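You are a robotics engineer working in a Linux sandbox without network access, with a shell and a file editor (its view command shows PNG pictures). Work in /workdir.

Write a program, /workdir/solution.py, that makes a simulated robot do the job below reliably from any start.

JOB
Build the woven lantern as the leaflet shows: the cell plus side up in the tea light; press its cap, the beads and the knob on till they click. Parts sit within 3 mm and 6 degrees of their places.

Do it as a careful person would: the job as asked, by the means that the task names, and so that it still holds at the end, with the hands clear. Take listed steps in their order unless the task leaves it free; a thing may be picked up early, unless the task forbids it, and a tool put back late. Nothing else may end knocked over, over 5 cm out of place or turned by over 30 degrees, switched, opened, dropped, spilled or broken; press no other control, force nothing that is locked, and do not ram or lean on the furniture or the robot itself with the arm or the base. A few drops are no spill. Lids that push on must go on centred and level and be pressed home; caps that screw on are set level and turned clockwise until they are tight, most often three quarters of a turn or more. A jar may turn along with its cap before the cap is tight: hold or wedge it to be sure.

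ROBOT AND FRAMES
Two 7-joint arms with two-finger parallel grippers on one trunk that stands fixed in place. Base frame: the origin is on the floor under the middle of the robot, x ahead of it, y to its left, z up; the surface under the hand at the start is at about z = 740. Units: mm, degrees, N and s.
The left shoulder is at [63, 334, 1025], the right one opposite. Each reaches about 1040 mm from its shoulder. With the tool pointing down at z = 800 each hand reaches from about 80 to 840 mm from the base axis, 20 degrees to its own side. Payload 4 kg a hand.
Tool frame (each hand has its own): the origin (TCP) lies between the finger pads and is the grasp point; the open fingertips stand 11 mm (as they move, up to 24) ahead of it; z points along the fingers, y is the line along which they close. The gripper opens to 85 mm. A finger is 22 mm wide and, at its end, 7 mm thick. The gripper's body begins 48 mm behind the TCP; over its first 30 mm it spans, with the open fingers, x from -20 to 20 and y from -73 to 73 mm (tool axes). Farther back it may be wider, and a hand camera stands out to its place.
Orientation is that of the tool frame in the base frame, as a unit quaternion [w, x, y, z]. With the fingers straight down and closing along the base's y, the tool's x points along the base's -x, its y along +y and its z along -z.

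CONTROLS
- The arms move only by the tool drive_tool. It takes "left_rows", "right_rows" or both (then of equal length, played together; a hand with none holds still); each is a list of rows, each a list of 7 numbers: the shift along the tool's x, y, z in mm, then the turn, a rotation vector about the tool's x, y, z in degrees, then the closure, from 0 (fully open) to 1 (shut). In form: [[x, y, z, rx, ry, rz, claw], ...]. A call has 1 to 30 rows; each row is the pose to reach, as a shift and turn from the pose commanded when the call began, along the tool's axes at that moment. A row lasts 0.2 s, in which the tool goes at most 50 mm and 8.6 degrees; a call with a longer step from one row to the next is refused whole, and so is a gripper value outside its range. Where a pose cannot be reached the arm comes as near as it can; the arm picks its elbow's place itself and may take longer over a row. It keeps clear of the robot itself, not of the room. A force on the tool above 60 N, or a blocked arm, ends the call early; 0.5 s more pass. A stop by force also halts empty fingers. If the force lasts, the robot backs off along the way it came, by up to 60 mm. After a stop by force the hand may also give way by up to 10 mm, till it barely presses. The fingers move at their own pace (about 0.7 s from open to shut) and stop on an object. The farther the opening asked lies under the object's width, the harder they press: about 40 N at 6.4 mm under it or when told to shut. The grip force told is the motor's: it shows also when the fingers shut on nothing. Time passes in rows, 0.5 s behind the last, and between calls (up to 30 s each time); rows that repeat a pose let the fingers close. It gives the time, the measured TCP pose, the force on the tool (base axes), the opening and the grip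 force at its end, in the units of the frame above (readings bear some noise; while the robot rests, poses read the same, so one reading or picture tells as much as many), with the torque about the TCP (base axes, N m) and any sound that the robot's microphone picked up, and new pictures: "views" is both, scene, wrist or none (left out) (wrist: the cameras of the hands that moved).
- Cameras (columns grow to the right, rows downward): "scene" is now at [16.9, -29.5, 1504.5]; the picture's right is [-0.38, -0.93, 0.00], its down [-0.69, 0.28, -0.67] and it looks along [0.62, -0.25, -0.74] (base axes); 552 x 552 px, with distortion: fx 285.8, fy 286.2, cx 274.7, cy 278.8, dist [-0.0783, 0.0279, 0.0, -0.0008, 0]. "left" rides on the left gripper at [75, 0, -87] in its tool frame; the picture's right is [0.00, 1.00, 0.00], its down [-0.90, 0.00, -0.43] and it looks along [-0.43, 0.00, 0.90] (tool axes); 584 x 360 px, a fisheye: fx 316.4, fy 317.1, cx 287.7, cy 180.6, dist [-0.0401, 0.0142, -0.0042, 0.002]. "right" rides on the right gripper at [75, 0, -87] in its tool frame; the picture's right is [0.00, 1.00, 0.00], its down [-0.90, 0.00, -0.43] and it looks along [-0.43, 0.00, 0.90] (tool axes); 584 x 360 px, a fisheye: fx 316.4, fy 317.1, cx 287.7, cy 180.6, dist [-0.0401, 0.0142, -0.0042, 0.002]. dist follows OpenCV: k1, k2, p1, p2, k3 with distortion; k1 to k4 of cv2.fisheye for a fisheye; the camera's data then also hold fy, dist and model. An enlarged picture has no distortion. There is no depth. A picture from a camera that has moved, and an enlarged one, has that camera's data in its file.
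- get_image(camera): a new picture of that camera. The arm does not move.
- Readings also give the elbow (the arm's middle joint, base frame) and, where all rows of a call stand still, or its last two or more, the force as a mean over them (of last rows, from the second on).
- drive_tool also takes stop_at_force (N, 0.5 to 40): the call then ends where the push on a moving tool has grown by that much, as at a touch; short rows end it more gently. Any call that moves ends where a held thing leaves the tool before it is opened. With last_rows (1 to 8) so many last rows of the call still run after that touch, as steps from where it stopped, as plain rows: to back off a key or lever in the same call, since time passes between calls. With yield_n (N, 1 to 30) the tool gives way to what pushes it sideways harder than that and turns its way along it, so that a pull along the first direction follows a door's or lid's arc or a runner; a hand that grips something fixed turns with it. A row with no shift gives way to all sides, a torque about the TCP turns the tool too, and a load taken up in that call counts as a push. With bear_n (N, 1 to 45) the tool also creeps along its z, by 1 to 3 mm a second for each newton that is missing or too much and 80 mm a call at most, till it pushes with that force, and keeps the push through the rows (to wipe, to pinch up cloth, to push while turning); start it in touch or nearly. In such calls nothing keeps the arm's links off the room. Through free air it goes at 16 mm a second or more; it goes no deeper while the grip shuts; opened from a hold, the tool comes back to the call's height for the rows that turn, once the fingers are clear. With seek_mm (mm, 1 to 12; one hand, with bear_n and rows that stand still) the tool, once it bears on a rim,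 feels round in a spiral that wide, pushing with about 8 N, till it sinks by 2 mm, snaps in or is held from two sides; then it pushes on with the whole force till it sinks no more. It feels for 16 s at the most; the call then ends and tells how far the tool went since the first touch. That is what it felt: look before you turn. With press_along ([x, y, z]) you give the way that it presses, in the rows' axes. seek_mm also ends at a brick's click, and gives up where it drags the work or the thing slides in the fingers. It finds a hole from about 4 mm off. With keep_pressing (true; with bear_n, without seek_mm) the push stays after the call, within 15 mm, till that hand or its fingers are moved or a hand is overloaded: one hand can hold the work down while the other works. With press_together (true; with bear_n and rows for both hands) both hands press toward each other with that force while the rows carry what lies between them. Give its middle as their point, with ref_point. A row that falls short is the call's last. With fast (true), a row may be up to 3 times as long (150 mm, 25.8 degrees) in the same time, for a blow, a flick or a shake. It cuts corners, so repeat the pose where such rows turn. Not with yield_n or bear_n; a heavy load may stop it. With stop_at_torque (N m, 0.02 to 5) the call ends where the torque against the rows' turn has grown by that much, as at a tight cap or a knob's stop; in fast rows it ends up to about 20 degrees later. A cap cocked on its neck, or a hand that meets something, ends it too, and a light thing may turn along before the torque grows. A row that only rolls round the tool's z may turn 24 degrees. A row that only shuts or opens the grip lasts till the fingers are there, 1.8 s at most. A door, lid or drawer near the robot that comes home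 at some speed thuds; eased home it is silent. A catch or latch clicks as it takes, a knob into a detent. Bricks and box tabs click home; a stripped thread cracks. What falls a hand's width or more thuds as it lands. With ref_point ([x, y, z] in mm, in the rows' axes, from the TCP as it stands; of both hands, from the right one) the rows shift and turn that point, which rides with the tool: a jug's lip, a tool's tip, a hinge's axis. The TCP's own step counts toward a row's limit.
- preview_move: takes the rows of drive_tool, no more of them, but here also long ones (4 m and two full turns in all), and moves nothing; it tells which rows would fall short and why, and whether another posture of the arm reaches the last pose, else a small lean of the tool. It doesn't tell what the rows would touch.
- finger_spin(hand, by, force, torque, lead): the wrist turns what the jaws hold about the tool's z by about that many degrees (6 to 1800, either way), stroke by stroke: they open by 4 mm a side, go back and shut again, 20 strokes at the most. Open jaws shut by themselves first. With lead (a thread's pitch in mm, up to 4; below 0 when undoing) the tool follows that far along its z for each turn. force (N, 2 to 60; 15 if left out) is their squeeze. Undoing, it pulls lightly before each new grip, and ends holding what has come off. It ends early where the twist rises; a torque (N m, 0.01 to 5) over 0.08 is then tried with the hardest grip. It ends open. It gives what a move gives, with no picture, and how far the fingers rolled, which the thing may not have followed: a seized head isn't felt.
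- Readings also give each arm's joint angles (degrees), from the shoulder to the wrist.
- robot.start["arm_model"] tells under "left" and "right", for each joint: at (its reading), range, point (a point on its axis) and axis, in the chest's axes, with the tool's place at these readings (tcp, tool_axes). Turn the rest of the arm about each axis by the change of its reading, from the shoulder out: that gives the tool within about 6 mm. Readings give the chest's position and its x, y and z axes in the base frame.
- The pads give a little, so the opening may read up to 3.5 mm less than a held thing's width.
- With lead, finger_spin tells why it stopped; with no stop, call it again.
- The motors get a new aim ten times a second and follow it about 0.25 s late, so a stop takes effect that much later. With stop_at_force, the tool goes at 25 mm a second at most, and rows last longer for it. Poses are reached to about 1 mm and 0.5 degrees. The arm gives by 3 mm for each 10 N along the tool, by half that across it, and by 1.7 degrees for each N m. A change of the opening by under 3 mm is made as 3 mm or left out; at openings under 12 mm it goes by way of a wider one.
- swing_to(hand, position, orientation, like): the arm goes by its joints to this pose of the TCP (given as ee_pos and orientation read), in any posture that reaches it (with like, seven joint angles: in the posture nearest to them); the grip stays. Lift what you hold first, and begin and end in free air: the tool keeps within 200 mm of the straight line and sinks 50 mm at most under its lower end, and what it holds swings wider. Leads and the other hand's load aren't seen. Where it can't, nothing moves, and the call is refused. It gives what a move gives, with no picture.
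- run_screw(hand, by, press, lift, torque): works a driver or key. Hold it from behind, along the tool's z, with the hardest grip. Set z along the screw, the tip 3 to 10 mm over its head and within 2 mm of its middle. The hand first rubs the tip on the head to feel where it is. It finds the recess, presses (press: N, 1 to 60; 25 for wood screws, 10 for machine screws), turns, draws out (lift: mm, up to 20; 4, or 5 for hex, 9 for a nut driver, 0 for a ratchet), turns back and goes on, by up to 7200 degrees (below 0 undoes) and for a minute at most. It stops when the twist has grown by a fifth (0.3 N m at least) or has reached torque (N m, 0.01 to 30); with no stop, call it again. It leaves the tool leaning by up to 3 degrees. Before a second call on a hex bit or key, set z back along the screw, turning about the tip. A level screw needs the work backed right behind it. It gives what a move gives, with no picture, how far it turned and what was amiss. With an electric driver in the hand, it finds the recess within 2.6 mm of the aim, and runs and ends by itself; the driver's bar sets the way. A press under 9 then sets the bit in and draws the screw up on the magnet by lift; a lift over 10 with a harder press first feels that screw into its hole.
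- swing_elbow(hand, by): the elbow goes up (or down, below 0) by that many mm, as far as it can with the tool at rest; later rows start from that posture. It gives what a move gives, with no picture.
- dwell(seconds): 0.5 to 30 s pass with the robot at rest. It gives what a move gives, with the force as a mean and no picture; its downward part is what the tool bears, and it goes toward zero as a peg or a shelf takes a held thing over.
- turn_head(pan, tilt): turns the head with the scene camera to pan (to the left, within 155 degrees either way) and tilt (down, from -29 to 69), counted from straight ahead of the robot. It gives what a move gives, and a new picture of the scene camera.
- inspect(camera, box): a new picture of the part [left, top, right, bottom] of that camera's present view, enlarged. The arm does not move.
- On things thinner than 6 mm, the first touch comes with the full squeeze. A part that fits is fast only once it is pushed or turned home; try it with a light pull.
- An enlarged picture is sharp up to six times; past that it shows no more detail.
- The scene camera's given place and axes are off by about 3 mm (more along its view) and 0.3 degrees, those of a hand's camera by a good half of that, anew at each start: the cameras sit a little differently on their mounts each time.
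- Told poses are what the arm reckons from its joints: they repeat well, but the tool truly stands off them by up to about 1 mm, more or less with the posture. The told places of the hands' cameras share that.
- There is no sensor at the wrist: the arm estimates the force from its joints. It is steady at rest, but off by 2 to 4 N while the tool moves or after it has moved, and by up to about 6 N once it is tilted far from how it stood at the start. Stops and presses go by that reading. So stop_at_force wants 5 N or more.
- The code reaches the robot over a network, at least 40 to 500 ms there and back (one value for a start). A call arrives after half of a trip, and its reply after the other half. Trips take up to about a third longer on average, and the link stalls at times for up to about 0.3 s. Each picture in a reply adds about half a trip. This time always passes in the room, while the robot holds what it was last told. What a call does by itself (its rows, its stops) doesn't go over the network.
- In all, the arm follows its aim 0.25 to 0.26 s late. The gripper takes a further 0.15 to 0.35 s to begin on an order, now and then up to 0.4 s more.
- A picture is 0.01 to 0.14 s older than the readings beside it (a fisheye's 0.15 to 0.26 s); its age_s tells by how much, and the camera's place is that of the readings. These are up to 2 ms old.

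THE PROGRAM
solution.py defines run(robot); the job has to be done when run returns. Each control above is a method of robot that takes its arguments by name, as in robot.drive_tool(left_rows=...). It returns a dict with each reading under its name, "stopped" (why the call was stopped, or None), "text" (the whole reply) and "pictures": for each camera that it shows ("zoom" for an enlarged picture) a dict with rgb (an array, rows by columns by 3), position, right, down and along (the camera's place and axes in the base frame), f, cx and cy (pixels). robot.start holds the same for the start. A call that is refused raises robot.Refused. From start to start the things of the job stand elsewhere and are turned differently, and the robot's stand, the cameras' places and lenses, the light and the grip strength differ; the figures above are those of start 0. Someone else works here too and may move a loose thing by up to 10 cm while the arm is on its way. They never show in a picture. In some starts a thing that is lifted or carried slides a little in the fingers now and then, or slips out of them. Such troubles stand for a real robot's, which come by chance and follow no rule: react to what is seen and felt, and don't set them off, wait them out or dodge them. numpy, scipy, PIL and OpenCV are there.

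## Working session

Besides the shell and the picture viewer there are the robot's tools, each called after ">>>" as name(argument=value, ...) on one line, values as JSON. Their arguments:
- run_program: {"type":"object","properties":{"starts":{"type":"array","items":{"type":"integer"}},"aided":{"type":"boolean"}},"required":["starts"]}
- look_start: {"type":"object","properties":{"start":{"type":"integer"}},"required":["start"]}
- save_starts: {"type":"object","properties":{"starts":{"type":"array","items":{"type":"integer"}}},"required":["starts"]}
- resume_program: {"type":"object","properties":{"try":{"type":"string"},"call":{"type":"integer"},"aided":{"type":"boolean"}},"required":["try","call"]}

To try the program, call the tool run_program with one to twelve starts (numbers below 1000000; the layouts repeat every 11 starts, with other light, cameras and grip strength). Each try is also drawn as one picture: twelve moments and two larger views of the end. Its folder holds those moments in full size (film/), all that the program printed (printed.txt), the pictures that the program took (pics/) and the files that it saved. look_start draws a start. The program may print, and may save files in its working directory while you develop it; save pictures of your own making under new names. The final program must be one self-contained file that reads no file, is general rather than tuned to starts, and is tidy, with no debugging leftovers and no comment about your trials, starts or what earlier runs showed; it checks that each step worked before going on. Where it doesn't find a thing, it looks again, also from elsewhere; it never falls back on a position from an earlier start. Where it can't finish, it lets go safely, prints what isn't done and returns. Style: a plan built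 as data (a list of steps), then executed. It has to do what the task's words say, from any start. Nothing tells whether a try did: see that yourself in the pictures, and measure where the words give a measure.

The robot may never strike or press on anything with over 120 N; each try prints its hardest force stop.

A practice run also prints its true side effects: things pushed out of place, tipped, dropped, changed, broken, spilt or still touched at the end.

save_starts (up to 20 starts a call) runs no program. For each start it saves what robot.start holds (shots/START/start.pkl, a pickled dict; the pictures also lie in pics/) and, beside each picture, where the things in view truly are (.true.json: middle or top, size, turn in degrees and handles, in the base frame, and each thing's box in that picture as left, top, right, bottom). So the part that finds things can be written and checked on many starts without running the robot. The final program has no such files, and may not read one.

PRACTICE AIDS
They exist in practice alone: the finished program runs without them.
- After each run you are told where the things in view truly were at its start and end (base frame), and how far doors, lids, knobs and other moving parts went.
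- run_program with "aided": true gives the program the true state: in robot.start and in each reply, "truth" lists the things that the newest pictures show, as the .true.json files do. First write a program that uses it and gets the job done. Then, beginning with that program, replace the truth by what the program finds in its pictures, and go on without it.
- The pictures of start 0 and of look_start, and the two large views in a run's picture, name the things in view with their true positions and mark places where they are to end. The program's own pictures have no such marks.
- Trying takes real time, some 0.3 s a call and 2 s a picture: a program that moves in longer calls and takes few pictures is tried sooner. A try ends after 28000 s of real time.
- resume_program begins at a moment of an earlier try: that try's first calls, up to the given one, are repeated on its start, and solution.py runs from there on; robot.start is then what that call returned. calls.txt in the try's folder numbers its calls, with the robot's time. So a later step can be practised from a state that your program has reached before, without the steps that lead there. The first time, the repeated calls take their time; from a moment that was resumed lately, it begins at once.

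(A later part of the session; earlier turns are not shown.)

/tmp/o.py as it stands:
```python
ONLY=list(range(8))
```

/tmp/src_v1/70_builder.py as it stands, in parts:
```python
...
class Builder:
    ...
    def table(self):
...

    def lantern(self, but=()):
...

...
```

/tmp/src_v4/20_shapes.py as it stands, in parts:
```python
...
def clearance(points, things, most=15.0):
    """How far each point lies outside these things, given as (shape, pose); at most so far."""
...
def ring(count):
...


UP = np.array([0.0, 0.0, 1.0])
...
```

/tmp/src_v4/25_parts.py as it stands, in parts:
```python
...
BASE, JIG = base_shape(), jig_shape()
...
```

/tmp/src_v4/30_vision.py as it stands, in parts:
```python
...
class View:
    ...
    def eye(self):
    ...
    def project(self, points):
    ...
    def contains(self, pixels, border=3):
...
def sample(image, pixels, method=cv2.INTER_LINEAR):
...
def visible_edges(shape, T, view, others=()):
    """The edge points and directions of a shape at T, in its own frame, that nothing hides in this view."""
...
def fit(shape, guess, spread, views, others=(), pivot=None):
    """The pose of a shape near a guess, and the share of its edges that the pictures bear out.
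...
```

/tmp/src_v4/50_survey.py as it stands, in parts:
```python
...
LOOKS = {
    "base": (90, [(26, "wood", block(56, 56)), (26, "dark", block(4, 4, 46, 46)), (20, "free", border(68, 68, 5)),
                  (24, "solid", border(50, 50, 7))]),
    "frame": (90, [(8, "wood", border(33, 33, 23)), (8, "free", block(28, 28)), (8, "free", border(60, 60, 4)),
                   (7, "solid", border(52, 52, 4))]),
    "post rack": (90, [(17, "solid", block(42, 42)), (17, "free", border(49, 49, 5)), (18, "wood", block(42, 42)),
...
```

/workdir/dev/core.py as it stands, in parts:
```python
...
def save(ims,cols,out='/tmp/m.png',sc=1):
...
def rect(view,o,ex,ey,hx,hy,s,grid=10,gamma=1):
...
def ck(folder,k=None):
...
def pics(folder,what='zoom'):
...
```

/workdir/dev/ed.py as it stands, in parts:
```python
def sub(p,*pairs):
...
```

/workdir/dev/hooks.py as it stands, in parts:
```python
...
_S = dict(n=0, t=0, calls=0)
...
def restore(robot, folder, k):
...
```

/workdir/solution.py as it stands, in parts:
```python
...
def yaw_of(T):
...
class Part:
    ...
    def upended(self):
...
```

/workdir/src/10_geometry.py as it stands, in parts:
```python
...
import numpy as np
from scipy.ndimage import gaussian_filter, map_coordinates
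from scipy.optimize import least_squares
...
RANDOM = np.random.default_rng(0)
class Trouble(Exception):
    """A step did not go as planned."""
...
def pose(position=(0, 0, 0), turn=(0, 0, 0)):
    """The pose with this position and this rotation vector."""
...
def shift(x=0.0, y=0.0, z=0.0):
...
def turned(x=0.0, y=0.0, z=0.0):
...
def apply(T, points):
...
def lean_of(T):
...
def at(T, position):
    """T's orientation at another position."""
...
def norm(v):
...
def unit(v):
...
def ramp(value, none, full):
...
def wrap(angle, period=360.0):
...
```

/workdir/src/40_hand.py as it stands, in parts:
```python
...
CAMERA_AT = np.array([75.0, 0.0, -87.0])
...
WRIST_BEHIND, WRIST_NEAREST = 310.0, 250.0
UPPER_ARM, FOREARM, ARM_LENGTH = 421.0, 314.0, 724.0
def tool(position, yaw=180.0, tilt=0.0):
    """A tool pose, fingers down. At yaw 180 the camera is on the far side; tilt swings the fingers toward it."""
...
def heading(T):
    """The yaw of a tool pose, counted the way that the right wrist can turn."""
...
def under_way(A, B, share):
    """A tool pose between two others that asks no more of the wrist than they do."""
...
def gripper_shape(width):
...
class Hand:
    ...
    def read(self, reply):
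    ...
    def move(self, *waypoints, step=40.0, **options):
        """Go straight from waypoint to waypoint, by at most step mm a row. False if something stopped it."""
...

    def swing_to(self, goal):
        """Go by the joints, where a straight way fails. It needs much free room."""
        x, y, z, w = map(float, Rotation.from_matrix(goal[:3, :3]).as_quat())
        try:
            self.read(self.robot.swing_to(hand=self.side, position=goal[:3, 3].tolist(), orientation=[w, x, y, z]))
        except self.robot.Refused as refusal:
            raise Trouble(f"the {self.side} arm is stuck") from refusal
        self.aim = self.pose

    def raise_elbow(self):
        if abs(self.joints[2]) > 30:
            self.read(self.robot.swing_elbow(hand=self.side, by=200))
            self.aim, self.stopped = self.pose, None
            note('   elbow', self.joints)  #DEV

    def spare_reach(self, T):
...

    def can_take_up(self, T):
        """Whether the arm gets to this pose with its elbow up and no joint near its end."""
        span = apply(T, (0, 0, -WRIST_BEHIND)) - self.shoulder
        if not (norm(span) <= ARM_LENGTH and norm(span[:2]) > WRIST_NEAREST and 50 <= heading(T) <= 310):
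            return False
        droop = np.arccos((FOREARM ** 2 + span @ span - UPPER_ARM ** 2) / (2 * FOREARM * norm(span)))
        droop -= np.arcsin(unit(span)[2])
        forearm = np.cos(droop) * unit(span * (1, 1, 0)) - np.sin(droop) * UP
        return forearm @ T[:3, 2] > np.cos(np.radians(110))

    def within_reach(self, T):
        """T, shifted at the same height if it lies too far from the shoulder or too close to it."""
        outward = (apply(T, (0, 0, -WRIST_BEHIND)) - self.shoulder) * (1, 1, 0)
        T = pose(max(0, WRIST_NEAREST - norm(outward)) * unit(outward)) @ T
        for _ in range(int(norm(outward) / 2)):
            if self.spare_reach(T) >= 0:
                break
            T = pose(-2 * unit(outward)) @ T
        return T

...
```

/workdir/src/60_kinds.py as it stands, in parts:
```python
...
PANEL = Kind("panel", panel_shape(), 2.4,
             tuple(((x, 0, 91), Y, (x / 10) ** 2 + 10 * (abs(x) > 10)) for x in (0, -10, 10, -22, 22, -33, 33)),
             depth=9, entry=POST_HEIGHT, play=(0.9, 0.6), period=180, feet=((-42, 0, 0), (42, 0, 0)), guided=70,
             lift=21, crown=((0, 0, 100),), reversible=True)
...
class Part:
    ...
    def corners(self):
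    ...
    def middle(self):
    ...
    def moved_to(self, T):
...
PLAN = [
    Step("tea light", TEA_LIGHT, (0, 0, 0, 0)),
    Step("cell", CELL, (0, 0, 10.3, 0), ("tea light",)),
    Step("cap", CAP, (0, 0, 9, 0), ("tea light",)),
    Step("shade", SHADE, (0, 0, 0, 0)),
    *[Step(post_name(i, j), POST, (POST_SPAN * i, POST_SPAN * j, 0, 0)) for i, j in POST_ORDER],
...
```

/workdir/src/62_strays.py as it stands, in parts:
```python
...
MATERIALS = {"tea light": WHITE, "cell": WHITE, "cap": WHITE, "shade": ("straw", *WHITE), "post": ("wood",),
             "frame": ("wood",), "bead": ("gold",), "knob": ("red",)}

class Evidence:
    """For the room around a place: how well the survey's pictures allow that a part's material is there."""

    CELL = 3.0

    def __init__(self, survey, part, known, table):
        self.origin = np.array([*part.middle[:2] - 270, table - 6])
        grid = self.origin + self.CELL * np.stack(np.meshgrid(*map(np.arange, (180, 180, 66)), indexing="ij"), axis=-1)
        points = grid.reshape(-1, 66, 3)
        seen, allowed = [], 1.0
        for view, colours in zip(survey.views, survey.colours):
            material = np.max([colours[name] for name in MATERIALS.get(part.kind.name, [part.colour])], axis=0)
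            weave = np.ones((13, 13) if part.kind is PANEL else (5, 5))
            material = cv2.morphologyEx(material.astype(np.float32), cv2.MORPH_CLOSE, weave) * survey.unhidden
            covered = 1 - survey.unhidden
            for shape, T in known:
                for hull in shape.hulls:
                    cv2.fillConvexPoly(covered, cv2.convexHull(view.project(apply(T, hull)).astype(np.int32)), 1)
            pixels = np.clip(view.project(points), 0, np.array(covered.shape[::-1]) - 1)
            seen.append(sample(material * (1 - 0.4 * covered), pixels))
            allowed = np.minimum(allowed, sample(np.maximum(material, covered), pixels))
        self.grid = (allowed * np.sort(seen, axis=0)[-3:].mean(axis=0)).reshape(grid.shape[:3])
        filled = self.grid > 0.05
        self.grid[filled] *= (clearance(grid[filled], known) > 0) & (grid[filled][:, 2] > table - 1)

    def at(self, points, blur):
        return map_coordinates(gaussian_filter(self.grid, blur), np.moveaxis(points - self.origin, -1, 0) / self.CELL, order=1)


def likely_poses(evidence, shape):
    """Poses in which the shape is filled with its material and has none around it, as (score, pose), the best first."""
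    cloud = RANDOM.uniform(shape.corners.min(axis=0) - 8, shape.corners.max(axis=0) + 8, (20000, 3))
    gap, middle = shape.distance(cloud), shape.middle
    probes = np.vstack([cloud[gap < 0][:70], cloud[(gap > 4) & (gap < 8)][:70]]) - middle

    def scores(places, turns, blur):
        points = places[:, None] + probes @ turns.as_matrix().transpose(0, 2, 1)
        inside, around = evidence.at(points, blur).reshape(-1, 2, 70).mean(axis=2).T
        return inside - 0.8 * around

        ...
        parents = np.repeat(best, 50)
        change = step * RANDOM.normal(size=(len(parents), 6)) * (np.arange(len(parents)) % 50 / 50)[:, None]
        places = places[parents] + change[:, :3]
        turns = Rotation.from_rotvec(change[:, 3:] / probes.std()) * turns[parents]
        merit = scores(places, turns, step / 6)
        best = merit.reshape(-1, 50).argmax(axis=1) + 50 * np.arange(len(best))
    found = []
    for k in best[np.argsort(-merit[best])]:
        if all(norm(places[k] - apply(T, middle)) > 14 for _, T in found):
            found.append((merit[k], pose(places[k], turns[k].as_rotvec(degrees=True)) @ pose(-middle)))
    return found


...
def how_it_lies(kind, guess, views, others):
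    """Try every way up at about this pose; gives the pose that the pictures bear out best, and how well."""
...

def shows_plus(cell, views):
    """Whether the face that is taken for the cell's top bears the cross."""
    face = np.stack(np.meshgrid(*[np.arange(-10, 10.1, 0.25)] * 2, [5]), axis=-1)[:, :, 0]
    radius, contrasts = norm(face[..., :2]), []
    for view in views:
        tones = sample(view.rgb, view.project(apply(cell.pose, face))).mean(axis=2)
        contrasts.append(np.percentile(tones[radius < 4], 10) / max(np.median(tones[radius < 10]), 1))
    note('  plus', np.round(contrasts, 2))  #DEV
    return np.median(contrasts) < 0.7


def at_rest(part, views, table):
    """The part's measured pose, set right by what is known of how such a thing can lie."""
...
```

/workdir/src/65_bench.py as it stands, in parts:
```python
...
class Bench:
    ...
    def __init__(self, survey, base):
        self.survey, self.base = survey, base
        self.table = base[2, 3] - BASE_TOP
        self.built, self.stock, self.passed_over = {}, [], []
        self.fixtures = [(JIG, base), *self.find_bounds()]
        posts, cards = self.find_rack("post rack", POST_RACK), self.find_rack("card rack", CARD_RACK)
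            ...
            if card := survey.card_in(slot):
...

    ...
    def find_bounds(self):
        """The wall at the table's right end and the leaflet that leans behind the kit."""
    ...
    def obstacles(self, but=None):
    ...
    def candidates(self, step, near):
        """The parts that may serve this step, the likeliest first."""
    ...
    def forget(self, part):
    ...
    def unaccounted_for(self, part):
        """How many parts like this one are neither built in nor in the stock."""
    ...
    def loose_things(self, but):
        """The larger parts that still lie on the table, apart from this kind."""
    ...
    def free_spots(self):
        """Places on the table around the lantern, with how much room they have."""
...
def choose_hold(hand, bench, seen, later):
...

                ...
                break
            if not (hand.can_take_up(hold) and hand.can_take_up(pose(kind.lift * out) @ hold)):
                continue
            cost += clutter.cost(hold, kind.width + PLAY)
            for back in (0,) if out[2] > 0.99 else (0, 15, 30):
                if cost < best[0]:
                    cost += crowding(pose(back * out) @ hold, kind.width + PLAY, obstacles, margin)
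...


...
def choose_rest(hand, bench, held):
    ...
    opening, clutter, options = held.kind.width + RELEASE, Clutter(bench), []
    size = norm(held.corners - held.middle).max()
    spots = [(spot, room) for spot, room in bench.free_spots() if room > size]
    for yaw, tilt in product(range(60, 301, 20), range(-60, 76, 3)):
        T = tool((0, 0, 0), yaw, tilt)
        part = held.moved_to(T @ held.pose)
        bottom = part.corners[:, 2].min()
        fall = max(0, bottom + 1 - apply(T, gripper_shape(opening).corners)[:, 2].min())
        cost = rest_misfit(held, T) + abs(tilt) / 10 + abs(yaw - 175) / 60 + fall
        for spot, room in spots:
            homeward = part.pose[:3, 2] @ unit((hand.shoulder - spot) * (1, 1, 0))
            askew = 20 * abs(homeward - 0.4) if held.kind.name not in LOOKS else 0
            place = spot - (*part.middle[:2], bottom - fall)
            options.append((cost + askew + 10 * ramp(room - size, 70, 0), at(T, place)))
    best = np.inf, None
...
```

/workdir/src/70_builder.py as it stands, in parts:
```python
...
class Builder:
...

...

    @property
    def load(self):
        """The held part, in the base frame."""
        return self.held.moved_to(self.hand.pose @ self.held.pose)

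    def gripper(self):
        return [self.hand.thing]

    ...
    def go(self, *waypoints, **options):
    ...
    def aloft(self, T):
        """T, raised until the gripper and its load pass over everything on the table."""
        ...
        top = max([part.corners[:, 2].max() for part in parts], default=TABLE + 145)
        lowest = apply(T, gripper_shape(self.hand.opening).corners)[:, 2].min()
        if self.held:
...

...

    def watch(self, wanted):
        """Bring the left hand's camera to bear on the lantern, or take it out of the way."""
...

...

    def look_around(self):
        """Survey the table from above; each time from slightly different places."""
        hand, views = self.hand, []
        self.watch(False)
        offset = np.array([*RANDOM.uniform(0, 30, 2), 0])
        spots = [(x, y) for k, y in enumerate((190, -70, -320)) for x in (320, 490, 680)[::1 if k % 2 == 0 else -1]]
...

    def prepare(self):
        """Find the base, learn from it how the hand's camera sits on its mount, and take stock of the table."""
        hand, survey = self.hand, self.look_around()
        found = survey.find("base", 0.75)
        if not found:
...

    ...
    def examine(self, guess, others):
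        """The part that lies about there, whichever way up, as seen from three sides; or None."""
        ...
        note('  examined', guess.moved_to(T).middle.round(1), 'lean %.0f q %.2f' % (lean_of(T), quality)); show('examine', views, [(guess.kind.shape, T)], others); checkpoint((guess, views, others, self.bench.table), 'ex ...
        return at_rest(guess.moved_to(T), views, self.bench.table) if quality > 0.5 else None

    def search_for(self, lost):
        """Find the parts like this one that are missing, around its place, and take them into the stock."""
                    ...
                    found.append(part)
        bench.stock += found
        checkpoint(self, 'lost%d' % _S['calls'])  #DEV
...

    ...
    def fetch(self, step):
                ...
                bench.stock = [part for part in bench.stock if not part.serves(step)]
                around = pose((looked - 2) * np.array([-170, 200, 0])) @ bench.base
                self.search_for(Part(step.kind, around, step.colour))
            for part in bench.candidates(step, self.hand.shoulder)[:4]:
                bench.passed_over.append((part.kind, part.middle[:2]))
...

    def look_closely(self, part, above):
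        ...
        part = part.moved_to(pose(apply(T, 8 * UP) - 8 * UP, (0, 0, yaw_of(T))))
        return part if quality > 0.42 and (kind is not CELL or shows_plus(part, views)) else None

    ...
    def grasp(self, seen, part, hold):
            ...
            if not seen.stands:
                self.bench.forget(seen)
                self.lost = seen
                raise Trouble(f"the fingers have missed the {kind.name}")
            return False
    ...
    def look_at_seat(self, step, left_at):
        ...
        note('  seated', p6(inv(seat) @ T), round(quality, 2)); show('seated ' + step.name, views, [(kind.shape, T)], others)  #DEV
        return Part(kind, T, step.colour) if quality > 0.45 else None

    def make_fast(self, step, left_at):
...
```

View /tmp/m.png

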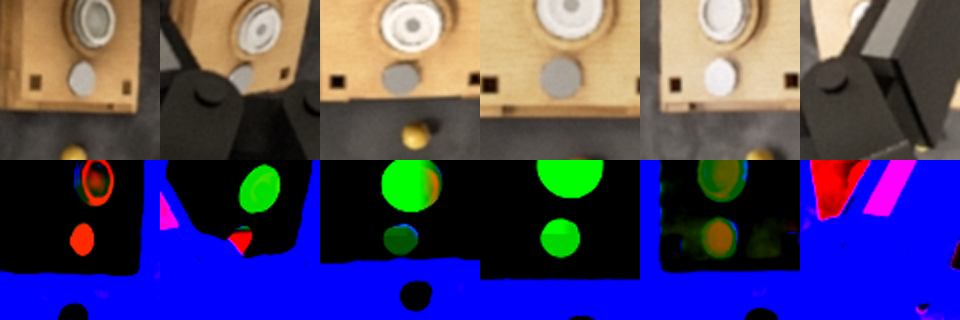

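```bash
cd /workdir && cat > /tmp/e3.py <<'EOF'
exec(open('/workdir/dev/ed.py').read())
sub('src/10_geometry.py','import gaussian_filter, map_coordinates','import gaussian_filter, map_coordinates, maximum_filter')
sub('src/62_strays.py',
('class Evidence:','    def at(self'), '''class Evidence:
    """For the room above the table: how well a survey's pictures allow that a part's material is there."""

    CELL = 3.0

    def __init__(self, survey, part, known, table):
        self.origin = np.array([survey.xs[0], survey.ys[0], table - 6])
        size = (np.array([np.ptp(survey.xs), np.ptp(survey.ys), 200]) / self.CELL).astype(int)
        cells = np.indices(size, np.int16).reshape(3, -1).T
        allowed, seen = np.ones(len(cells), np.float32), np.zeros((3, len(cells)), np.float32)
        for view, colours in zip(survey.views, survey.colours):
            material = np.max([colours[name] for name in MATERIALS.get(part.kind.name, [part.colour])], axis=0)
            weave = np.ones((13, 13) if part.kind is PANEL else (5, 5))
            material = cv2.morphologyEx(material.astype(np.float32), cv2.MORPH_CLOSE, weave) * survey.unhidden
            covered = 1 - survey.unhidden
            for shape, T in known:
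                for hull in shape.hulls:
                    cv2.fillConvexPoly(covered, cv2.convexHull(view.project(apply(T, hull)).astype(np.int32)), 1)
            pixels = np.vstack([view.project(self.origin + self.CELL * some) for some in np.array_split(cells, 50)])
            pixels = tuple(np.clip(pixels[:, ::-1].round(), 0, np.array(covered.shape) - 1).astype(int).T)
            seen = np.sort([*seen, (material * (1 - 0.4 * covered))[pixels]], axis=0)[1:]
            allowed = np.minimum(allowed, np.maximum(material, covered)[pixels])
            cells, seen, allowed = cells[allowed > 0.05], seen[:, allowed > 0.05], allowed[allowed > 0.05]
        likely = allowed * seen.mean(axis=0) * (cells[:, 2] > 1)
        self.grid = np.zeros(size, np.float32)
        self.grid[tuple(cells.T)] = likely * (likely > 0.05)
        self.clear(known, 0)

    def clear(self, things, margin):
        cells = np.argwhere(self.grid)
        self.grid[tuple(cells.T)] *= clearance(self.origin + self.CELL * cells, things) > margin
        return self

    def less(self, earlier):
        """Leave out what was there before."""
        self.grid = np.maximum(self.grid - maximum_filter(earlier.grid, 3), 0)
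        return self

''',
'def shows_plus(', '''def is_possible(part, others, table, slack):
    """Whether the part rests on the table or these things without sinking into them."""
    points = np.vstack([part.corners, apply(part.pose, part.kind.shape.points)])
    return abs(min(clearance(points, others).min(), points[:, 2].min() - table)) < slack


def shows_plus(''')
sub('src/40_hand.py',
('    def can_take_up(', '    def within_reach('), '''    def posture(self, T):
        """The right arm's joint angles at this pose, with its elbow up."""
        span = apply(T, (0, 0, -WRIST_BEHIND)) - self.shoulder
        length = np.clip(norm(span), WRIST_NEAREST, ARM_LENGTH)
        pan, lean, rise, bend = np.degrees([
            np.arctan2(span[1], span[0]), np.arccos(unit(span)[2]),
            np.arccos((UPPER_ARM ** 2 + length ** 2 - FOREARM ** 2) / (2 * UPPER_ARM * length)),
            np.arccos((length ** 2 - UPPER_ARM ** 2 - FOREARM ** 2) / (2 * UPPER_ARM * FOREARM))])
        W = turned(y=rise - lean - bend) @ turned(z=-pan) @ T
        twist, roll = -np.degrees([np.arctan2(W[1, 2], W[0, 2]), np.arctan2(-W[2, 1], W[2, 0])])
        level = heading(T) - 180 - pan
        return np.array([pan, lean - rise, 0, bend, twist, lean_of(W), level + wrap(roll - level)])

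    def can_take_up(self, T):
        """Whether the arm gets to this pose with its wrist clear of the trunk and no joint near its end."""
        wrist = apply(T, (0, 0, -WRIST_BEHIND))
        if self.spare_reach(T) < 0 or norm((wrist - self.shoulder)[:2]) < WRIST_NEAREST or norm(wrist[:2]) < 340:
            return False
        twist, pitch, roll = self.posture(T)[4:]
        return wrist[1] < 60 and abs(twist) < 115 and 15 < pitch < 110 and abs(roll) < 150 and 10 < heading(T) < 330

''',
('    def swing_to(', '    def raise_elbow('), '''    def swing_to(self, goal, **options):
        """Go by the joints, where a straight way fails. It needs much free room."""
        x, y, z, w = map(float, Rotation.from_matrix(goal[:3, :3]).as_quat())
        try:
            self.read(self.robot.swing_to(hand=self.side, position=goal[:3, 3].tolist(), orientation=[w, x, y, z],
                                          **options))
        except self.robot.Refused as refusal:
            raise Trouble(f"the {self.side} arm is stuck") from refusal
        self.aim = self.pose

''')
sub('src/65_bench.py',
'self.survey, self.base = survey, base', 'self.survey, self.first_survey, self.base = survey, survey, base',
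'self.built, self.stock, self.passed_over = {}, [], []\n        self.fixtures = [(JIG, base), *self.find_bounds()]',
'self.built, self.stock, self.passed_over, self.vacated = {}, [], [], []\n        self.bounds = self.find_bounds()\n        self.fixtures = [(JIG, base), *self.bounds]')
EOF
python3 /tmp/e3.py; cat > /tmp/t.py <<'EOF'
exec(open('/workdir/dev/core.py').read())
import re
for F in sorted(glob.glob('/workdir/runs/029_start*')):
    first=restore(None,F,'ck0')
    if F[-1] in '01': print(first.hand.posture(first.hand.pose), first.hand.joints)
    for f in sorted(glob.glob(F+'/lost*.pkl'),key=lambda f:int(f.split('lost')[1][:-4]))[:3 if F[-1]!='1' else 9]:
        n=f.split('lost')[1][:-4]; b=restore(None,F,'lost'+n)
        if not b.lost: continue
        t=time.time(); lost=b.lost; bench=b.bench
        known=bench.obstacles()+bench.loose_things(but=lost.kind)
        vac=[p.thing for s in PLAN[:len(bench.built)+1] for p in first.bench.candidates(s,first.hand.shoulder)[:1]]
        E=Evidence(bench.survey,lost,known,bench.table).less(Evidence(first.bench.survey,lost,known,bench.table).clear(vac,12)); t1=time.time()-t
        G=[(q,lost.moved_to(T)) for q,T in likely_poses(E,lost.kind.shape)]
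        print(F[-1],n,lost.kind.name,[x['centre'] for x in json.load(open(F+f'/true{n}.json'))],' | '.join('%.2f %d %d %d %s'%(q,*g.middle,'y' if is_possible(g,known,bench.table,12) else 'n') for q,g in G[:4]),'%.0f %.0f'%(t1,time.time()-t),flush=True)
EOF
timeout 570 python3 /tmp/t.py
```

```text
[-11.35  23.87   0.   104.39 -10.75  27.31  19.73] [-15.6  24.1  -4.6 104.2  -7.   27.1  17.3]
0 96 cell [[545.0, -267.0, 742.0]] 0.53 548 -266 749 y | 0.44 622 -418 780 y | 0.38 627 -404 786 y | 0.33 290 -425 917 n 14 17
0 153 cell [[583.0, -412.0, 769.0]] 0.51 237 -113 781 n | 0.48 272 -426 917 n | 0.44 228 -110 768 n | 0.40 270 -429 900 n 13 15
[-17.97  24.85   0.   102.37 -14.87  29.97  29.15] [-25.2  25.5  -8.9 101.9  -7.2  29.5  23.2]
1 76 tea light [[384.0, -488.0, 747.0]] 0.47 388 -484 754 y | 0.37 281 -426 914 n | 0.31 270 -434 906 n | 0.29 264 -441 893 n 13 16
1 152 cap [[551.0, -315.0, 751.0]] 0.37 627 -461 790 y | 0.30 549 -308 747 n | 0.29 556 -310 760 y | 0.28 250 -462 913 n 13 15
1 197 cap [[423.0, -349.0, 755.0]] 0.45 424 -348 754 y | 0.40 626 -463 783 y | 0.38 628 -451 792 y 12 15
1 261 shade [[732.0, -300.0, 768.0]] 0.38 752 -315 764 y | 0.33 739 -309 762 y | 0.33 745 -307 778 y | 0.31 727 -303 771 y 13 16
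1 301 shade [[316.0, -254.0, 768.0]] 0.37 333 -275 759 n | 0.35 329 -283 771 y | 0.32 314 -257 770 n | 0.31 320 -271 765 y 14 17
1 345 shade [] 0.44 379 -616 771 y | 0.39 383 -615 786 y | 0.38 388 -616 813 y | 0.37 395 -613 777 y 13 15
1 428 post [] 0.35 538 -287 765 n | 0.34 508 -301 755 y | 0.34 718 -242 790 n | 0.34 508 -255 731 n 11 14
2 79 tea light [[469.0, -179.0, 747.0]] 0.54 644 -209 756 y | 0.37 461 -181 753 y | 0.24 466 -176 741 y 15 18
3 111 cap [[533.0, -308.0, 755.0]] 0.48 533 -310 756 y | 0.34 625 -415 787 y 14 17
4 78 tea light [[580.0, -261.0, 747.0]] 0.46 359 -479 755 y | 0.12 292 -320 860 n | 0.11 303 -327 876 n | 0.10 280 -301 842 n 15 18
4 136 cell [[586.0, -222.0, 743.0]] 0.52 587 -220 748 y | 0.52 363 -468 759 y | 0.50 344 -478 753 y | 0.47 367 -481 754 y 14 16
5 75 tea light [[704.0, -304.0, 747.0]] 0.49 708 -305 756 y | 0.39 275 -426 909 n | 0.36 285 -425 919 n | 0.29 268 -435 895 n 15 18
5 175 shade [[293.0, -375.0, 768.0]] 0.39 298 -386 758 n | 0.38 308 -390 773 y | 0.38 279 -386 761 n | 0.36 305 -376 767 n 16 18
```

```bash
cd /workdir && cat > /tmp/t2.py <<'EOF'
exec(open('/workdir/dev/core.py').read())
F='/workdir/runs/029_start0'; first=restore(None,F,'ck0'); b=restore(None,F,'lost96'); lost=b.lost; bench=b.bench
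known=bench.obstacles()+bench.loose_things(but=lost.kind)
E=Evidence(bench.survey,lost,known,bench.table); B=Evidence(first.bench.survey,lost,known,bench.table)
i,j,k=((np.array([545,-267,742])-E.origin)/3).astype(int)
print(E.grid[i-6:i+7,j,:9].T[::-1]); print(B.grid[i-6:i+7,j,:9].max())
print([(round(q,2),lost.moved_to(T).middle) for q,T in likely_poses(E,lost.kind.shape)[:3]])
EOF
python3 /tmp/t2.py; grep -n "def at" -A3 src/62_strays.py
```

```text
[[0.   0.   0.   0.   0.   0.   0.31 0.6  0.6  0.6  0.   0.   0.  ]
 [0.   0.   0.   0.   0.   0.6  0.6  0.6  0.6  0.6  0.6  0.   0.  ]
 [0.   0.   0.   0.   0.6  0.6  0.6  0.6  0.6  0.6  0.6  0.   0.  ]
 [0.   0.   0.   0.   0.6  0.6  0.6  0.6  0.6  0.6  0.6  0.6  0.  ]
 [0.   0.   0.   0.   0.6  0.6  0.6  0.6  0.6  0.6  0.6  0.6  0.  ]
 [0.   0.   0.   0.   0.   0.   0.   0.   0.   0.   0.   0.   0.  ]
 [0.   0.   0.   0.   0.   0.   0.   0.   0.   0.   0.   0.   0.  ]
 [0.   0.   0.   0.   0.   0.   0.   0.   0.   0.   0.   0.   0.  ]
 [0.   0.   0.   0.   0.   0.   0.   0.   0.   0.   0.   0.   0.  ]]
0.3753224
[(np.float32(0.54), array([ 666.93, -267.75,  760.99])), (np.float32(0.53), array([659.45,  49.27, 763.29])), (np.float32(0.52), array([ 681.7 , -253.87,  759.64]))]
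46:    def at(self, points, blur):
47-        return map_coordinates(gaussian_filter(self.grid, blur), np.moveaxis(points - self.origin, -1, 0) / self.CELL, order=1)
48-
49-
--
123:def at_rest(part, views, table):
124-    """The part's measured pose, set right by what is known of how such a thing can lie."""
125-    kind = part.kind
126-    if lean_of(part.pose) > 90 and (kind.reversible or kind is CELL):
```

```bash
cd /workdir && sed -i 's/t=time.time(); lost=b.lost; bench=b.bench/t=time.time(); lost=b.lost; bench=b.bench; bench.stock=[p for p in bench.stock if p.stands and p.kind.name not in LOOKS]/' /tmp/t.py && timeout 570 python3 /tmp/t.py
```

```text
[-11.35  23.87   0.   104.39 -10.75  27.31  19.73] [-15.6  24.1  -4.6 104.2  -7.   27.1  17.3]
0 96 cell [[545.0, -267.0, 742.0]] 0.94 548 -266 745 y | 0.44 622 -418 780 y | 0.38 628 -405 786 y | 0.33 291 -425 917 n 18 21
0 153 cell [[583.0, -412.0, 769.0]] 0.51 237 -113 781 n | 0.48 272 -426 917 n | 0.44 228 -110 768 n | 0.40 270 -429 900 n 16 19
[-17.97  24.85   0.   102.37 -14.87  29.97  29.15] [-25.2  25.5  -8.9 101.9  -7.2  29.5  23.2]
1 76 tea light [[384.0, -488.0, 747.0]] 0.95 384 -485 748 y | 0.37 282 -426 913 n | 0.31 269 -436 910 n | 0.30 265 -439 897 n 17 19
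1 152 cap [[551.0, -315.0, 751.0]] 0.92 549 -308 760 y | 0.37 625 -460 791 y | 0.27 253 -458 915 n 15 17
1 197 cap [[423.0, -349.0, 755.0]] 0.89 423 -346 748 n | 0.40 626 -463 783 y | 0.38 628 -451 792 y 13 16
1 261 shade [[732.0, -300.0, 768.0]] 0.60 725 -298 772 y | 0.58 739 -307 772 y | 0.51 749 -310 756 n | 0.49 745 -294 758 n 14 17
1 301 shade [[316.0, -254.0, 768.0]] 0.50 330 -270 767 y | 0.48 315 -254 767 y | 0.46 328 -273 752 n | 0.41 329 -284 768 n 14 17
1 345 shade [] 0.58 374 -611 776 y | 0.54 374 -613 761 n | 0.52 381 -612 790 y | 0.49 384 -614 808 n 14 17
1 428 post [] 0.35 538 -287 765 n | 0.34 508 -301 755 y | 0.34 718 -242 790 n | 0.34 508 -255 731 n 13 16
2 79 tea light [[469.0, -179.0, 747.0]] 0.88 466 -181 756 y | 0.54 644 -209 756 y 16 19
3 111 cap [[533.0, -308.0, 755.0]] 0.72 533 -309 749 n | 0.55 521 -302 755 y | 0.53 546 -310 754 y | 0.34 625 -415 787 y 17 19
4 78 tea light [[580.0, -261.0, 747.0]] 0.46 360 -479 755 y | 0.12 292 -320 860 n | 0.11 299 -328 873 n | 0.10 287 -296 851 n 17 20
4 136 cell [[586.0, -222.0, 743.0]] 0.90 586 -220 745 y | 0.52 362 -468 759 y | 0.51 349 -468 754 y | 0.47 367 -481 753 y 16 18
5 75 tea light [[704.0, -304.0, 747.0]] 0.90 705 -302 749 y | 0.39 280 -428 912 n | 0.34 270 -429 899 n | 0.27 262 -444 886 n 16 19
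5 175 shade [[293.0, -375.0, 768.0]] 0.70 296 -372 766 y | 0.66 282 -374 757 n | 0.64 276 -377 771 y | 0.62 306 -389 771 y 17 20
```

```bash
cd /workdir && cat > dev/t_ex.py <<'EOF'
exec(open('/workdir/dev/core.py').read())
note=lambda *a:None
for f in sys.argv[1:]:
    F,n=os.path.split(f); guess,views,others,table=restore(None,F,n[:-4]); t=time.time()
    T,q=how_it_lies(guess.kind,guess.pose,views,others); p=guess.moved_to(T); sh=p.kind.shape
    vis=sum(len(visible_edges(sh,T,v,others)[0]) for v in views)/max(1,sum(len(visible_edges(sh,T,v)[0]) for v in views))
    pts=np.vstack([p.corners,apply(T,sh.points)])
    print(F[-2:],n[:-4],p.kind.name,p.middle.round(1),'lean %.0f q %.2f vis %.2f gap %.1f %.1f  %.0fs'%(lean_of(T),q,vis,clearance(pts,others).min(),pts[:,2].min()-table,time.time()-t),flush=True)
EOF
timeout 570 python3 dev/t_ex.py runs/029_start0/ex{96,153,202,248,284,349,394,430}.pkl runs/029_start1/ex*.pkl
```

```text
t0 ex96 cell [ 546.8 -267.6  742.5] lean 1 q 0.76 vis 1.00 gap 15.0 0.0  15s
t0 ex153 cell [ 845.5 -611.5  747. ] lean 120 q 0.70 vis 0.73 gap -3.2 -4.5  10s
t0 ex202 cell [ 677.6 -252.4  744.6] lean 23 q 0.55 vis 0.24 gap -5.5 -2.1  12s
t0 ex248 cell [ 714.2 -274.4  741.2] lean 110 q 0.51 vis 0.53 gap -3.3 -10.8  12s
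t0 ex284 cell [ 723.9 -291.9  745.6] lean 166 q 0.51 vis 0.37 gap -5.5 0.6  14s
t0 ex349 cell [ 840.8 -315.5  760.3] lean 66 q 0.67 vis 1.00 gap 2.1 8.4  14s
t0 ex394 cell [ 726.9 -272.7  744.5] lean 131 q 0.61 vis 0.29 gap -4.6 -6.0  14s
t0 ex430 cell [ 724.6 -272.1  744.2] lean 131 q 0.56 vis 0.25 gap -5.1 -6.3  14s
t1 ex152 cap [ 546.7 -308.9  757.2] lean 134 q 0.71 vis 1.00 gap 15.0 -0.2  21s
t1 ex197 cap [ 422.8 -348.4  745.5] lean 1 q 0.66 vis 1.00 gap 15.0 -0.3  21s
t1 ex261 shade [ 732.2 -299.3  768.2] lean 90 q 0.80 vis 0.96 gap -0.6 0.3  23s
t1 ex301 shade [ 315.8 -253.3  767.8] lean 90 q 0.80 vis 1.00 gap 15.0 -0.1  24s
t1 ex345 shade [ 373.8 -610.9  774.5] lean 0 q 0.88 vis 1.00 gap 15.0 0.0  24s
t1 ex428 post [ 669.2 -300.7  800.8] lean 0 q 0.66 vis 1.00 gap 15.0 0.5  4s
t1 ex76 tea light [ 383.7 -486.9  744.9] lean 0 q 0.70 vis 1.00 gap 15.0 -0.0  23s
```

```bash
cd /workdir && cat > /tmp/e4.py <<'EOF'
exec(open('/workdir/dev/ed.py').read())
sub('src/62_strays.py',
('        likely = allowed', '    def less('), '''        likely = allowed * seen.mean(axis=0) * (cells[:, 2] > 1)
        cells, likely = cells[likely > 0.05], likely[likely > 0.05]
        points, length = self.origin + self.CELL * cells, 2 * part.radius + 5
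        room = clearance(points, known, length)
        possible = (room > 0) & (np.minimum(room, points[:, 2] - table) < length) & (clearance(points, gone) > 12)
        self.grid = np.zeros(size, np.float32)
        self.grid[tuple(cells.T)] = likely * possible

''', 'part, known, table):\n        self.origin', 'part, known, table, gone=()):\n        self.origin',
('def is_possible(', 'def shows_plus('), '''def is_credible(part, views, others, table):
    """Whether enough of the part is in sight, and it sinks neither into the table nor into these things."""
    points = np.vstack([part.corners, apply(part.pose, part.kind.shape.points)])
    shown, whole = (sum(len(visible_edges(*part.thing, view, things)[0]) for view in views) for things in (others, ()))
    note('  credible', shown, whole, clearance(points, others).min().round(1), (points[:, 2].min() - table).round(1))  #DEV
    return shown > 0.35 * whole and min(clearance(points, others).min(), points[:, 2].min() - table) > -4


''')
sub('src/60_kinds.py', '''    @property
    def stands(self):''', '''    @property
    def radius(self):
        return norm(self.corners - self.middle).max()

    @property
    def stands(self):''')
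sub('src/65_bench.py', '''    size = norm(held.corners - held.middle).max()
    spots = [(spot, room) for spot, room in bench.free_spots() if room > size]
''', '''    spots = [(spot, 10 * ramp(room - held.radius, 70, 0) + RANDOM.uniform(0, 4))
             for spot, room in bench.free_spots() if room > held.radius]
''', 'for spot, room in spots:', 'for spot, cramped in spots:', '10 * ramp(room - size, 70, 0)', 'cramped',
'''        bottom = part.corners[:, 2].min()
''', '''        middle, bottom = part.middle, part.corners[:, 2].min()
''', '(*part.middle[:2], bottom - fall)', '(*middle[:2], bottom - fall)',
'''hand.can_take_up(pose(kind.lift * out) @ hold)):
                continue
''', '''hand.can_take_up(pose(kind.lift * out) @ hold)):
                continue
            if not (seen.stands or hand.can_take_up(hand.within_reach(shift(z=150) @ hold))):
                continue
''')
sub('src/40_hand.py', 'max(0, WRIST_NEAREST - norm(outward))', 'max(0, WRIST_NEAREST + 1 - norm(outward))')
sub('src/70_builder.py',
('        lowest = apply(T, gripper_shape(self.hand.opening)', '    def watch('), '''        corners = np.vstack([gripper_shape(self.hand.opening).corners, *([self.held.corners] if self.held else [])])
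        T = self.hand.within_reach(shift(z=max(0, top + 22 - apply(T, corners)[:, 2].min())) @ T)
        for bound, away in zip(self.bench.bounds if self.bench else (), (shift(y=3), shift(x=-3))):
            while clearance(apply(T, corners), [bound]).min() < 12:
                T = away @ T
        return T

    def travel(self, goal):
        """Up, across with the wrist turning the way that its joint allows, and down to the goal."""
        hand = self.hand
        if hand.joints[5] < 5 or abs(hand.joints[4]) > 135 or hand.stopped == "out of reach":
            self.unwind()
        start, end = self.aloft(hand.aim), self.aloft(goal)
        count = max(4, int(abs(heading(end) - heading(start)) / 24))
        self.go(start, *(self.aloft(under_way(start, end, k / count)) for k in range(1, count)), end)
        hand.raise_elbow()
        self.go(goal, step=25)

    def unwind(self):
        """Get the arm back into its usual posture, high above the table."""
        hand = self.hand
        home = tool(hand.shoulder + (400, 0, 90))
        hand.move(shift(z=max(0, home[2, 3] - hand.aim[2, 3])) @ hand.aim)
        hand.move(at(hand.aim, home[:3, 3]))
        hand.swing_to(home, like=hand.posture(home).tolist())
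        note('  unwound', hand.joints)  #DEV

''',
'''    def look_around(self):
        """Survey the table from above; each time from slightly different places."""''',
'''    def look_around(self, aside=0):
        """Survey the table from above, from places that lie up to so far beside the usual ones."""''',
'RANDOM.uniform(0, 30, 2)', '15 + RANDOM.uniform(-aside, aside, 2)',
'''        return at_rest(guess.moved_to(T), views, self.bench.table) if quality > 0.5 else None
''', '''        part, table = guess.moved_to(T), self.bench.table
        return at_rest(part, views, table) if quality > 0.56 and is_credible(part, views, others, table) else None
''',
('    def search_for(', '        bench.stock += found'), '''    def search_for(self, lost, afresh=False):
        """Find the missing parts like this one and take them into the stock; unless afresh, only in new places."""
        bench, found = self.bench, []
        self.look_around(aside=25 * afresh)
        bench.stock = [part for part in bench.stock if part.kind is not lost.kind or part.kind.name not in LOOKS]
        known, missing = bench.obstacles() + bench.loose_things(but=lost.kind), bench.unaccounted_for(lost)
        evidence = Evidence(bench.survey, lost, known, bench.table)
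        if not afresh:
            evidence.less(Evidence(bench.first_survey, lost, known, bench.table, bench.vacated))
        guesses = likely_poses(evidence, lost.kind.shape)[:6]
        note('  guesses', missing, [(round(float(q), 2), *lost.moved_to(T).middle.round().tolist()) for q, T in guesses])  #DEV
        for score, T in guesses:
            if len(found) < missing and score > (0.5 if found else 0.1) and (part := self.examine(lost.moved_to(T), known)):
                if all(norm(part.middle - other.middle) > 10 for other in found):
                    found.append(part)
''',
'                self.look_around()\n            elif', '                self.look_around(aside=15)\n            elif',
('                around = pose(', '            for part in bench.candidates(step, self'), '                self.search_for(Part(step.kind, np.eye(4), step.colour), afresh=looked > 2)\n',
'''        self.bench.forget(seen)
        free =''', '''        self.bench.forget(seen)
        self.bench.vacated.append(part.thing)
        free =''')
sub('src/62_strays.py', 'norm(places[k] - apply(T, middle)) > 14', 'norm(places[k] - apply(T, middle)) > np.median(norm(probes)) + 5',
'''        self.grid = np.maximum(self.grid - maximum_filter(earlier.grid, 3), 0)
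        return self
''', '''        self.grid = np.maximum(self.grid - maximum_filter(earlier.grid, 3), 0)
''')
sub('/tmp/t.py', "E=Evidence(bench.survey,lost,known,bench.table).less(Evidence(first.bench.survey,lost,known,bench.table).clear(vac,12))", "E=Evidence(bench.survey,lost,known,bench.table); E.less(Evidence(first.bench.survey,lost,known,bench.table,vac))",
"'y' if is_possible(g,known,bench.table,12) else 'n'", "''", "G[:4]", "G[:6]", "029_start*", "029_start[05]")
EOF
python3 /tmp/e4.py;  timeout 570 python3 /tmp/t.py
```

```text
[-11.35  23.87   0.   104.39 -10.75  27.31  19.73] [-15.6  24.1  -4.6 104.2  -7.   27.1  17.3]
0 96 cell [[545.0, -267.0, 742.0]] 0.92 547 -266 744  | 0.46 622 -416 780  | 0.39 629 -403 794  | 0.16 736 -778 896  17 20
0 153 cell [[583.0, -412.0, 769.0]] 0.38 622 -414 780  | 0.34 224 -196 762  | 0.34 631 -405 797  | 0.33 585 -408 775  | 0.31 224 -109 761  | 0.29 224 -153 762  17 20
5 75 tea light [[704.0, -304.0, 747.0]] 0.90 705 -302 749  | 0.17 737 -712 846  18 21
5 175 shade [[293.0, -375.0, 768.0]] 0.63 295 -374 767  19 22
```

```bash
cd /workdir && cat > /tmp/e5.py <<'EOF'
exec(open('/workdir/dev/ed.py').read())
sub('src/62_strays.py',
('    face = np.stack(', 'def at_rest('), '''    face = apply(cell.pose, [radius * ring(48) + 5 * UP for radius in (2.8, 3.3, 3.8, 4.3)])
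    contrasts = []
    for view in views:
        waves = np.abs(np.fft.rfft(sample(view.rgb, view.project(face)).mean(axis=(0, 2))))
        contrasts.append(waves[4] / max(waves[0], 1))
    note('  plus', np.round(contrasts, 3).tolist())  #DEV
    return np.median(contrasts) > 0.05


''')
sub('src/70_builder.py', '''        return Part(kind, T, step.colour) if quality > 0.45 else None
''', '''        part = Part(kind, T, step.colour)
        return part if quality > 0.45 and (kind is not CELL or shows_plus(part, views[:1])) else None
''')
EOF
python3 /tmp/e5.py; cat > /tmp/t3.py <<'EOF'
exec(open('/workdir/dev/core.py').read())
for F in sorted(glob.glob('/workdir/runs/020_start*')):
    b=ck(F,2); b1=ck(F,1); cell=b.bench.built['cell']; n1=_S['calls']; ck(F,2); n2=_S['calls']
    vs=[v for v in pics(F) if not v.left]
    # views that look at the seat
    out=[]
    for v in vs[4:16]:
        if v.contains(v.project(cell.middle)) and norm(v.eye-b.hand.pose[:3,3]-apply(b.hand.pose,CAMERA_AT)+b.hand.pose[:3,3])<2 or norm(v.eye-apply(b1.hand.pose,CAMERA_AT))<1:
            T,q=fit(CELL.shape,cell.pose,(.6,.6,1.2,.6,.6,0),[v],b1.bench.lantern())
            note=lambda *a:out.append((v.name[:3],round(q,2),a[1]))
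            shows_plus(cell,[v])
    print(F[-2:],out)
EOF
python3 /tmp/t3.py
```

```text
t1 []
10 []
22 []
23 [('070', 0.51, [0.012]), ('105', 0.1, [0.003])]
24 []
25 [('066', 0.92, [0.02])]
t6 [('090', 0.94, [0.269])]
t8 []
```

```bash
cd /workdir && cat > /tmp/t3.py <<'EOF'
exec(open('/workdir/dev/core.py').read())
ims=[]
for F in sorted(glob.glob('/workdir/runs/020_start*')):
    b=ck(F,2); b1=ck(F,1); cell=b.bench.built['cell']
    vs=[v for v in pics(F) if not v.left][4:16]; out=[]
    for bb in (b1,b):
        eye=(bb.hand.pose@bb.hand.camera_on_tool)[:3,3]; v=min(vs,key=lambda v:norm(v.told[:3,3]-eye))
        T,q=fit(CELL.shape,cell.pose,(.6,.6,1.2,.6,.6,0),[v],b1.bench.lantern())
        note=lambda *a:out.append((round(q,2),a[1]))
        shows_plus(cell,[v]); ims.append(rect(v,apply(cell.pose,(0,0,5)),(0,-1,0),(1,0,0),20,20,3,0))
    print(F[-2:],out)
save(ims[::2]+ims[1::2],8)
EOF
python3 /tmp/t3.py
```

```text
t1 [(0.52, [0.004]), (0.92, [0.257])]
10 [(0.92, [0.013]), (1.0, [0.289])]
22 [(0.86, [0.007]), (0.99, [0.223])]
23 [(0.51, [0.012]), (0.89, [0.251])]
24 [(0.93, [0.012]), (0.97, [0.264])]
25 [(0.92, [0.02]), (0.92, [0.02])]
t6 [(0.88, [0.033]), (0.94, [0.269])]
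t8 [(0.57, [0.014]), (0.88, [0.252])]
```

View /tmp/m.png

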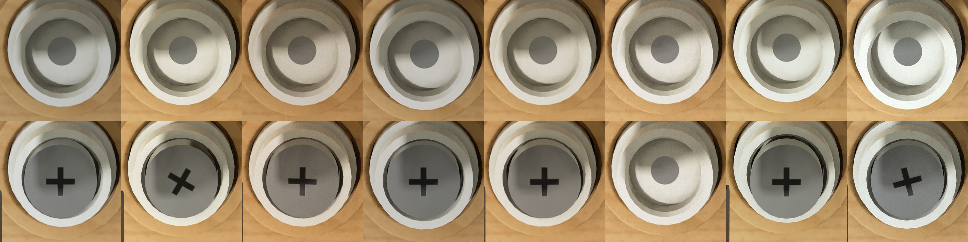

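```bash
cd /workdir && cat > /tmp/e6.py <<'EOF'
exec(open('/workdir/dev/ed.py').read())
sub('src/62_strays.py',
('def shows_plus(', 'def at_rest('), '''def face_of(cell, views):
    """What the cell shows on the side that is taken for its top: "plus", "blank", or None if it is no cell."""
    rings = apply(cell.pose, [radius * ring(48) + 5 * UP for radius in (2.8, 3.3, 3.8, 4.3, 7.5)])
    crosses, dots = [], []
    for view in views:
        tones = 1 + sample(view.rgb, view.project(rings)).mean(axis=2)
        waves = np.abs(np.fft.rfft(tones[:-1].mean(axis=0)))
        crosses.append(waves[4] / waves[0])
        dots.append(abs(tones[:-1].mean() / tones[-1].mean() - 1))
    note('  plus', np.round(crosses, 2).tolist(), np.round(dots, 2).tolist())  #DEV
    return "plus" if np.median(crosses) > 0.08 else "blank" if np.median(dots) < 0.1 else None


''',
('def at_rest(', None), '''def at_rest(part, views, table):
    """The part, with its measured pose set right by what is known of how such a thing can lie; or None."""
    kind = part.kind
    if lean_of(part.pose) > 90 and (kind.reversible or kind is CELL):
        part = part.upended()
    face = face_of(part, views) if kind is CELL else "any"
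    if lean_of(part.pose) < (35 if kind.is_ball else 2.5 if kind.period else 5):
        part = part.moved_to(pose(part.middle - kind.shape.middle, (0, 0, yaw_of(part.pose))))
    if face == "blank":
        part = part.upended()
    gap = part.corners[:, 2].min() - table
    return part.moved_to(shift(z=-gap * (gap < 2.5)) @ part.pose) if face else None
''')
sub('src/70_builder.py', 'shows_plus(part, views[:1])', 'face_of(part, views[:1]) == "plus"', 'shows_plus(part, views)', 'face_of(part, views) == "plus"')
EOF
python3 /tmp/e6.py; grep -c shows_plus src/*.py | grep -v :0; sed -i "s/^DROPS = .*/DROPS = {'tea light': .8, 'cell': .9, 'cap': .8, 'shade': .6, 'post': .5, 'frame': .5, 'bead': .3, 'knob': .7}/" dev/x_slip.py;  dev/build.sh dev/hooks.py dev/x_slip.py /tmp/o.py; python3 dev/undef.py solution.py | grep -v unused
cat > dev/rec.sh <<'EOF'
#!/bin/sh
for f in "$@"; do echo "== $f"; dev/lg.sh runs/$f/log.txt | grep -E "${PAT:-DROP|examined|TRUE|hold.*(tilt -?[3-9][0-9]|cost [0-9]{3}|cost [3-9][0-9])|no hold|rest |TROUBLE|unwound|short by}" | sed -E 's/array//g; s/right hand out of reach, approached as far as the arm can//' | cut -c1-${W:-150} | head -${N:-40}; done
EOF
chmod +x dev/rec.sh
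```

```text
(no output)
```

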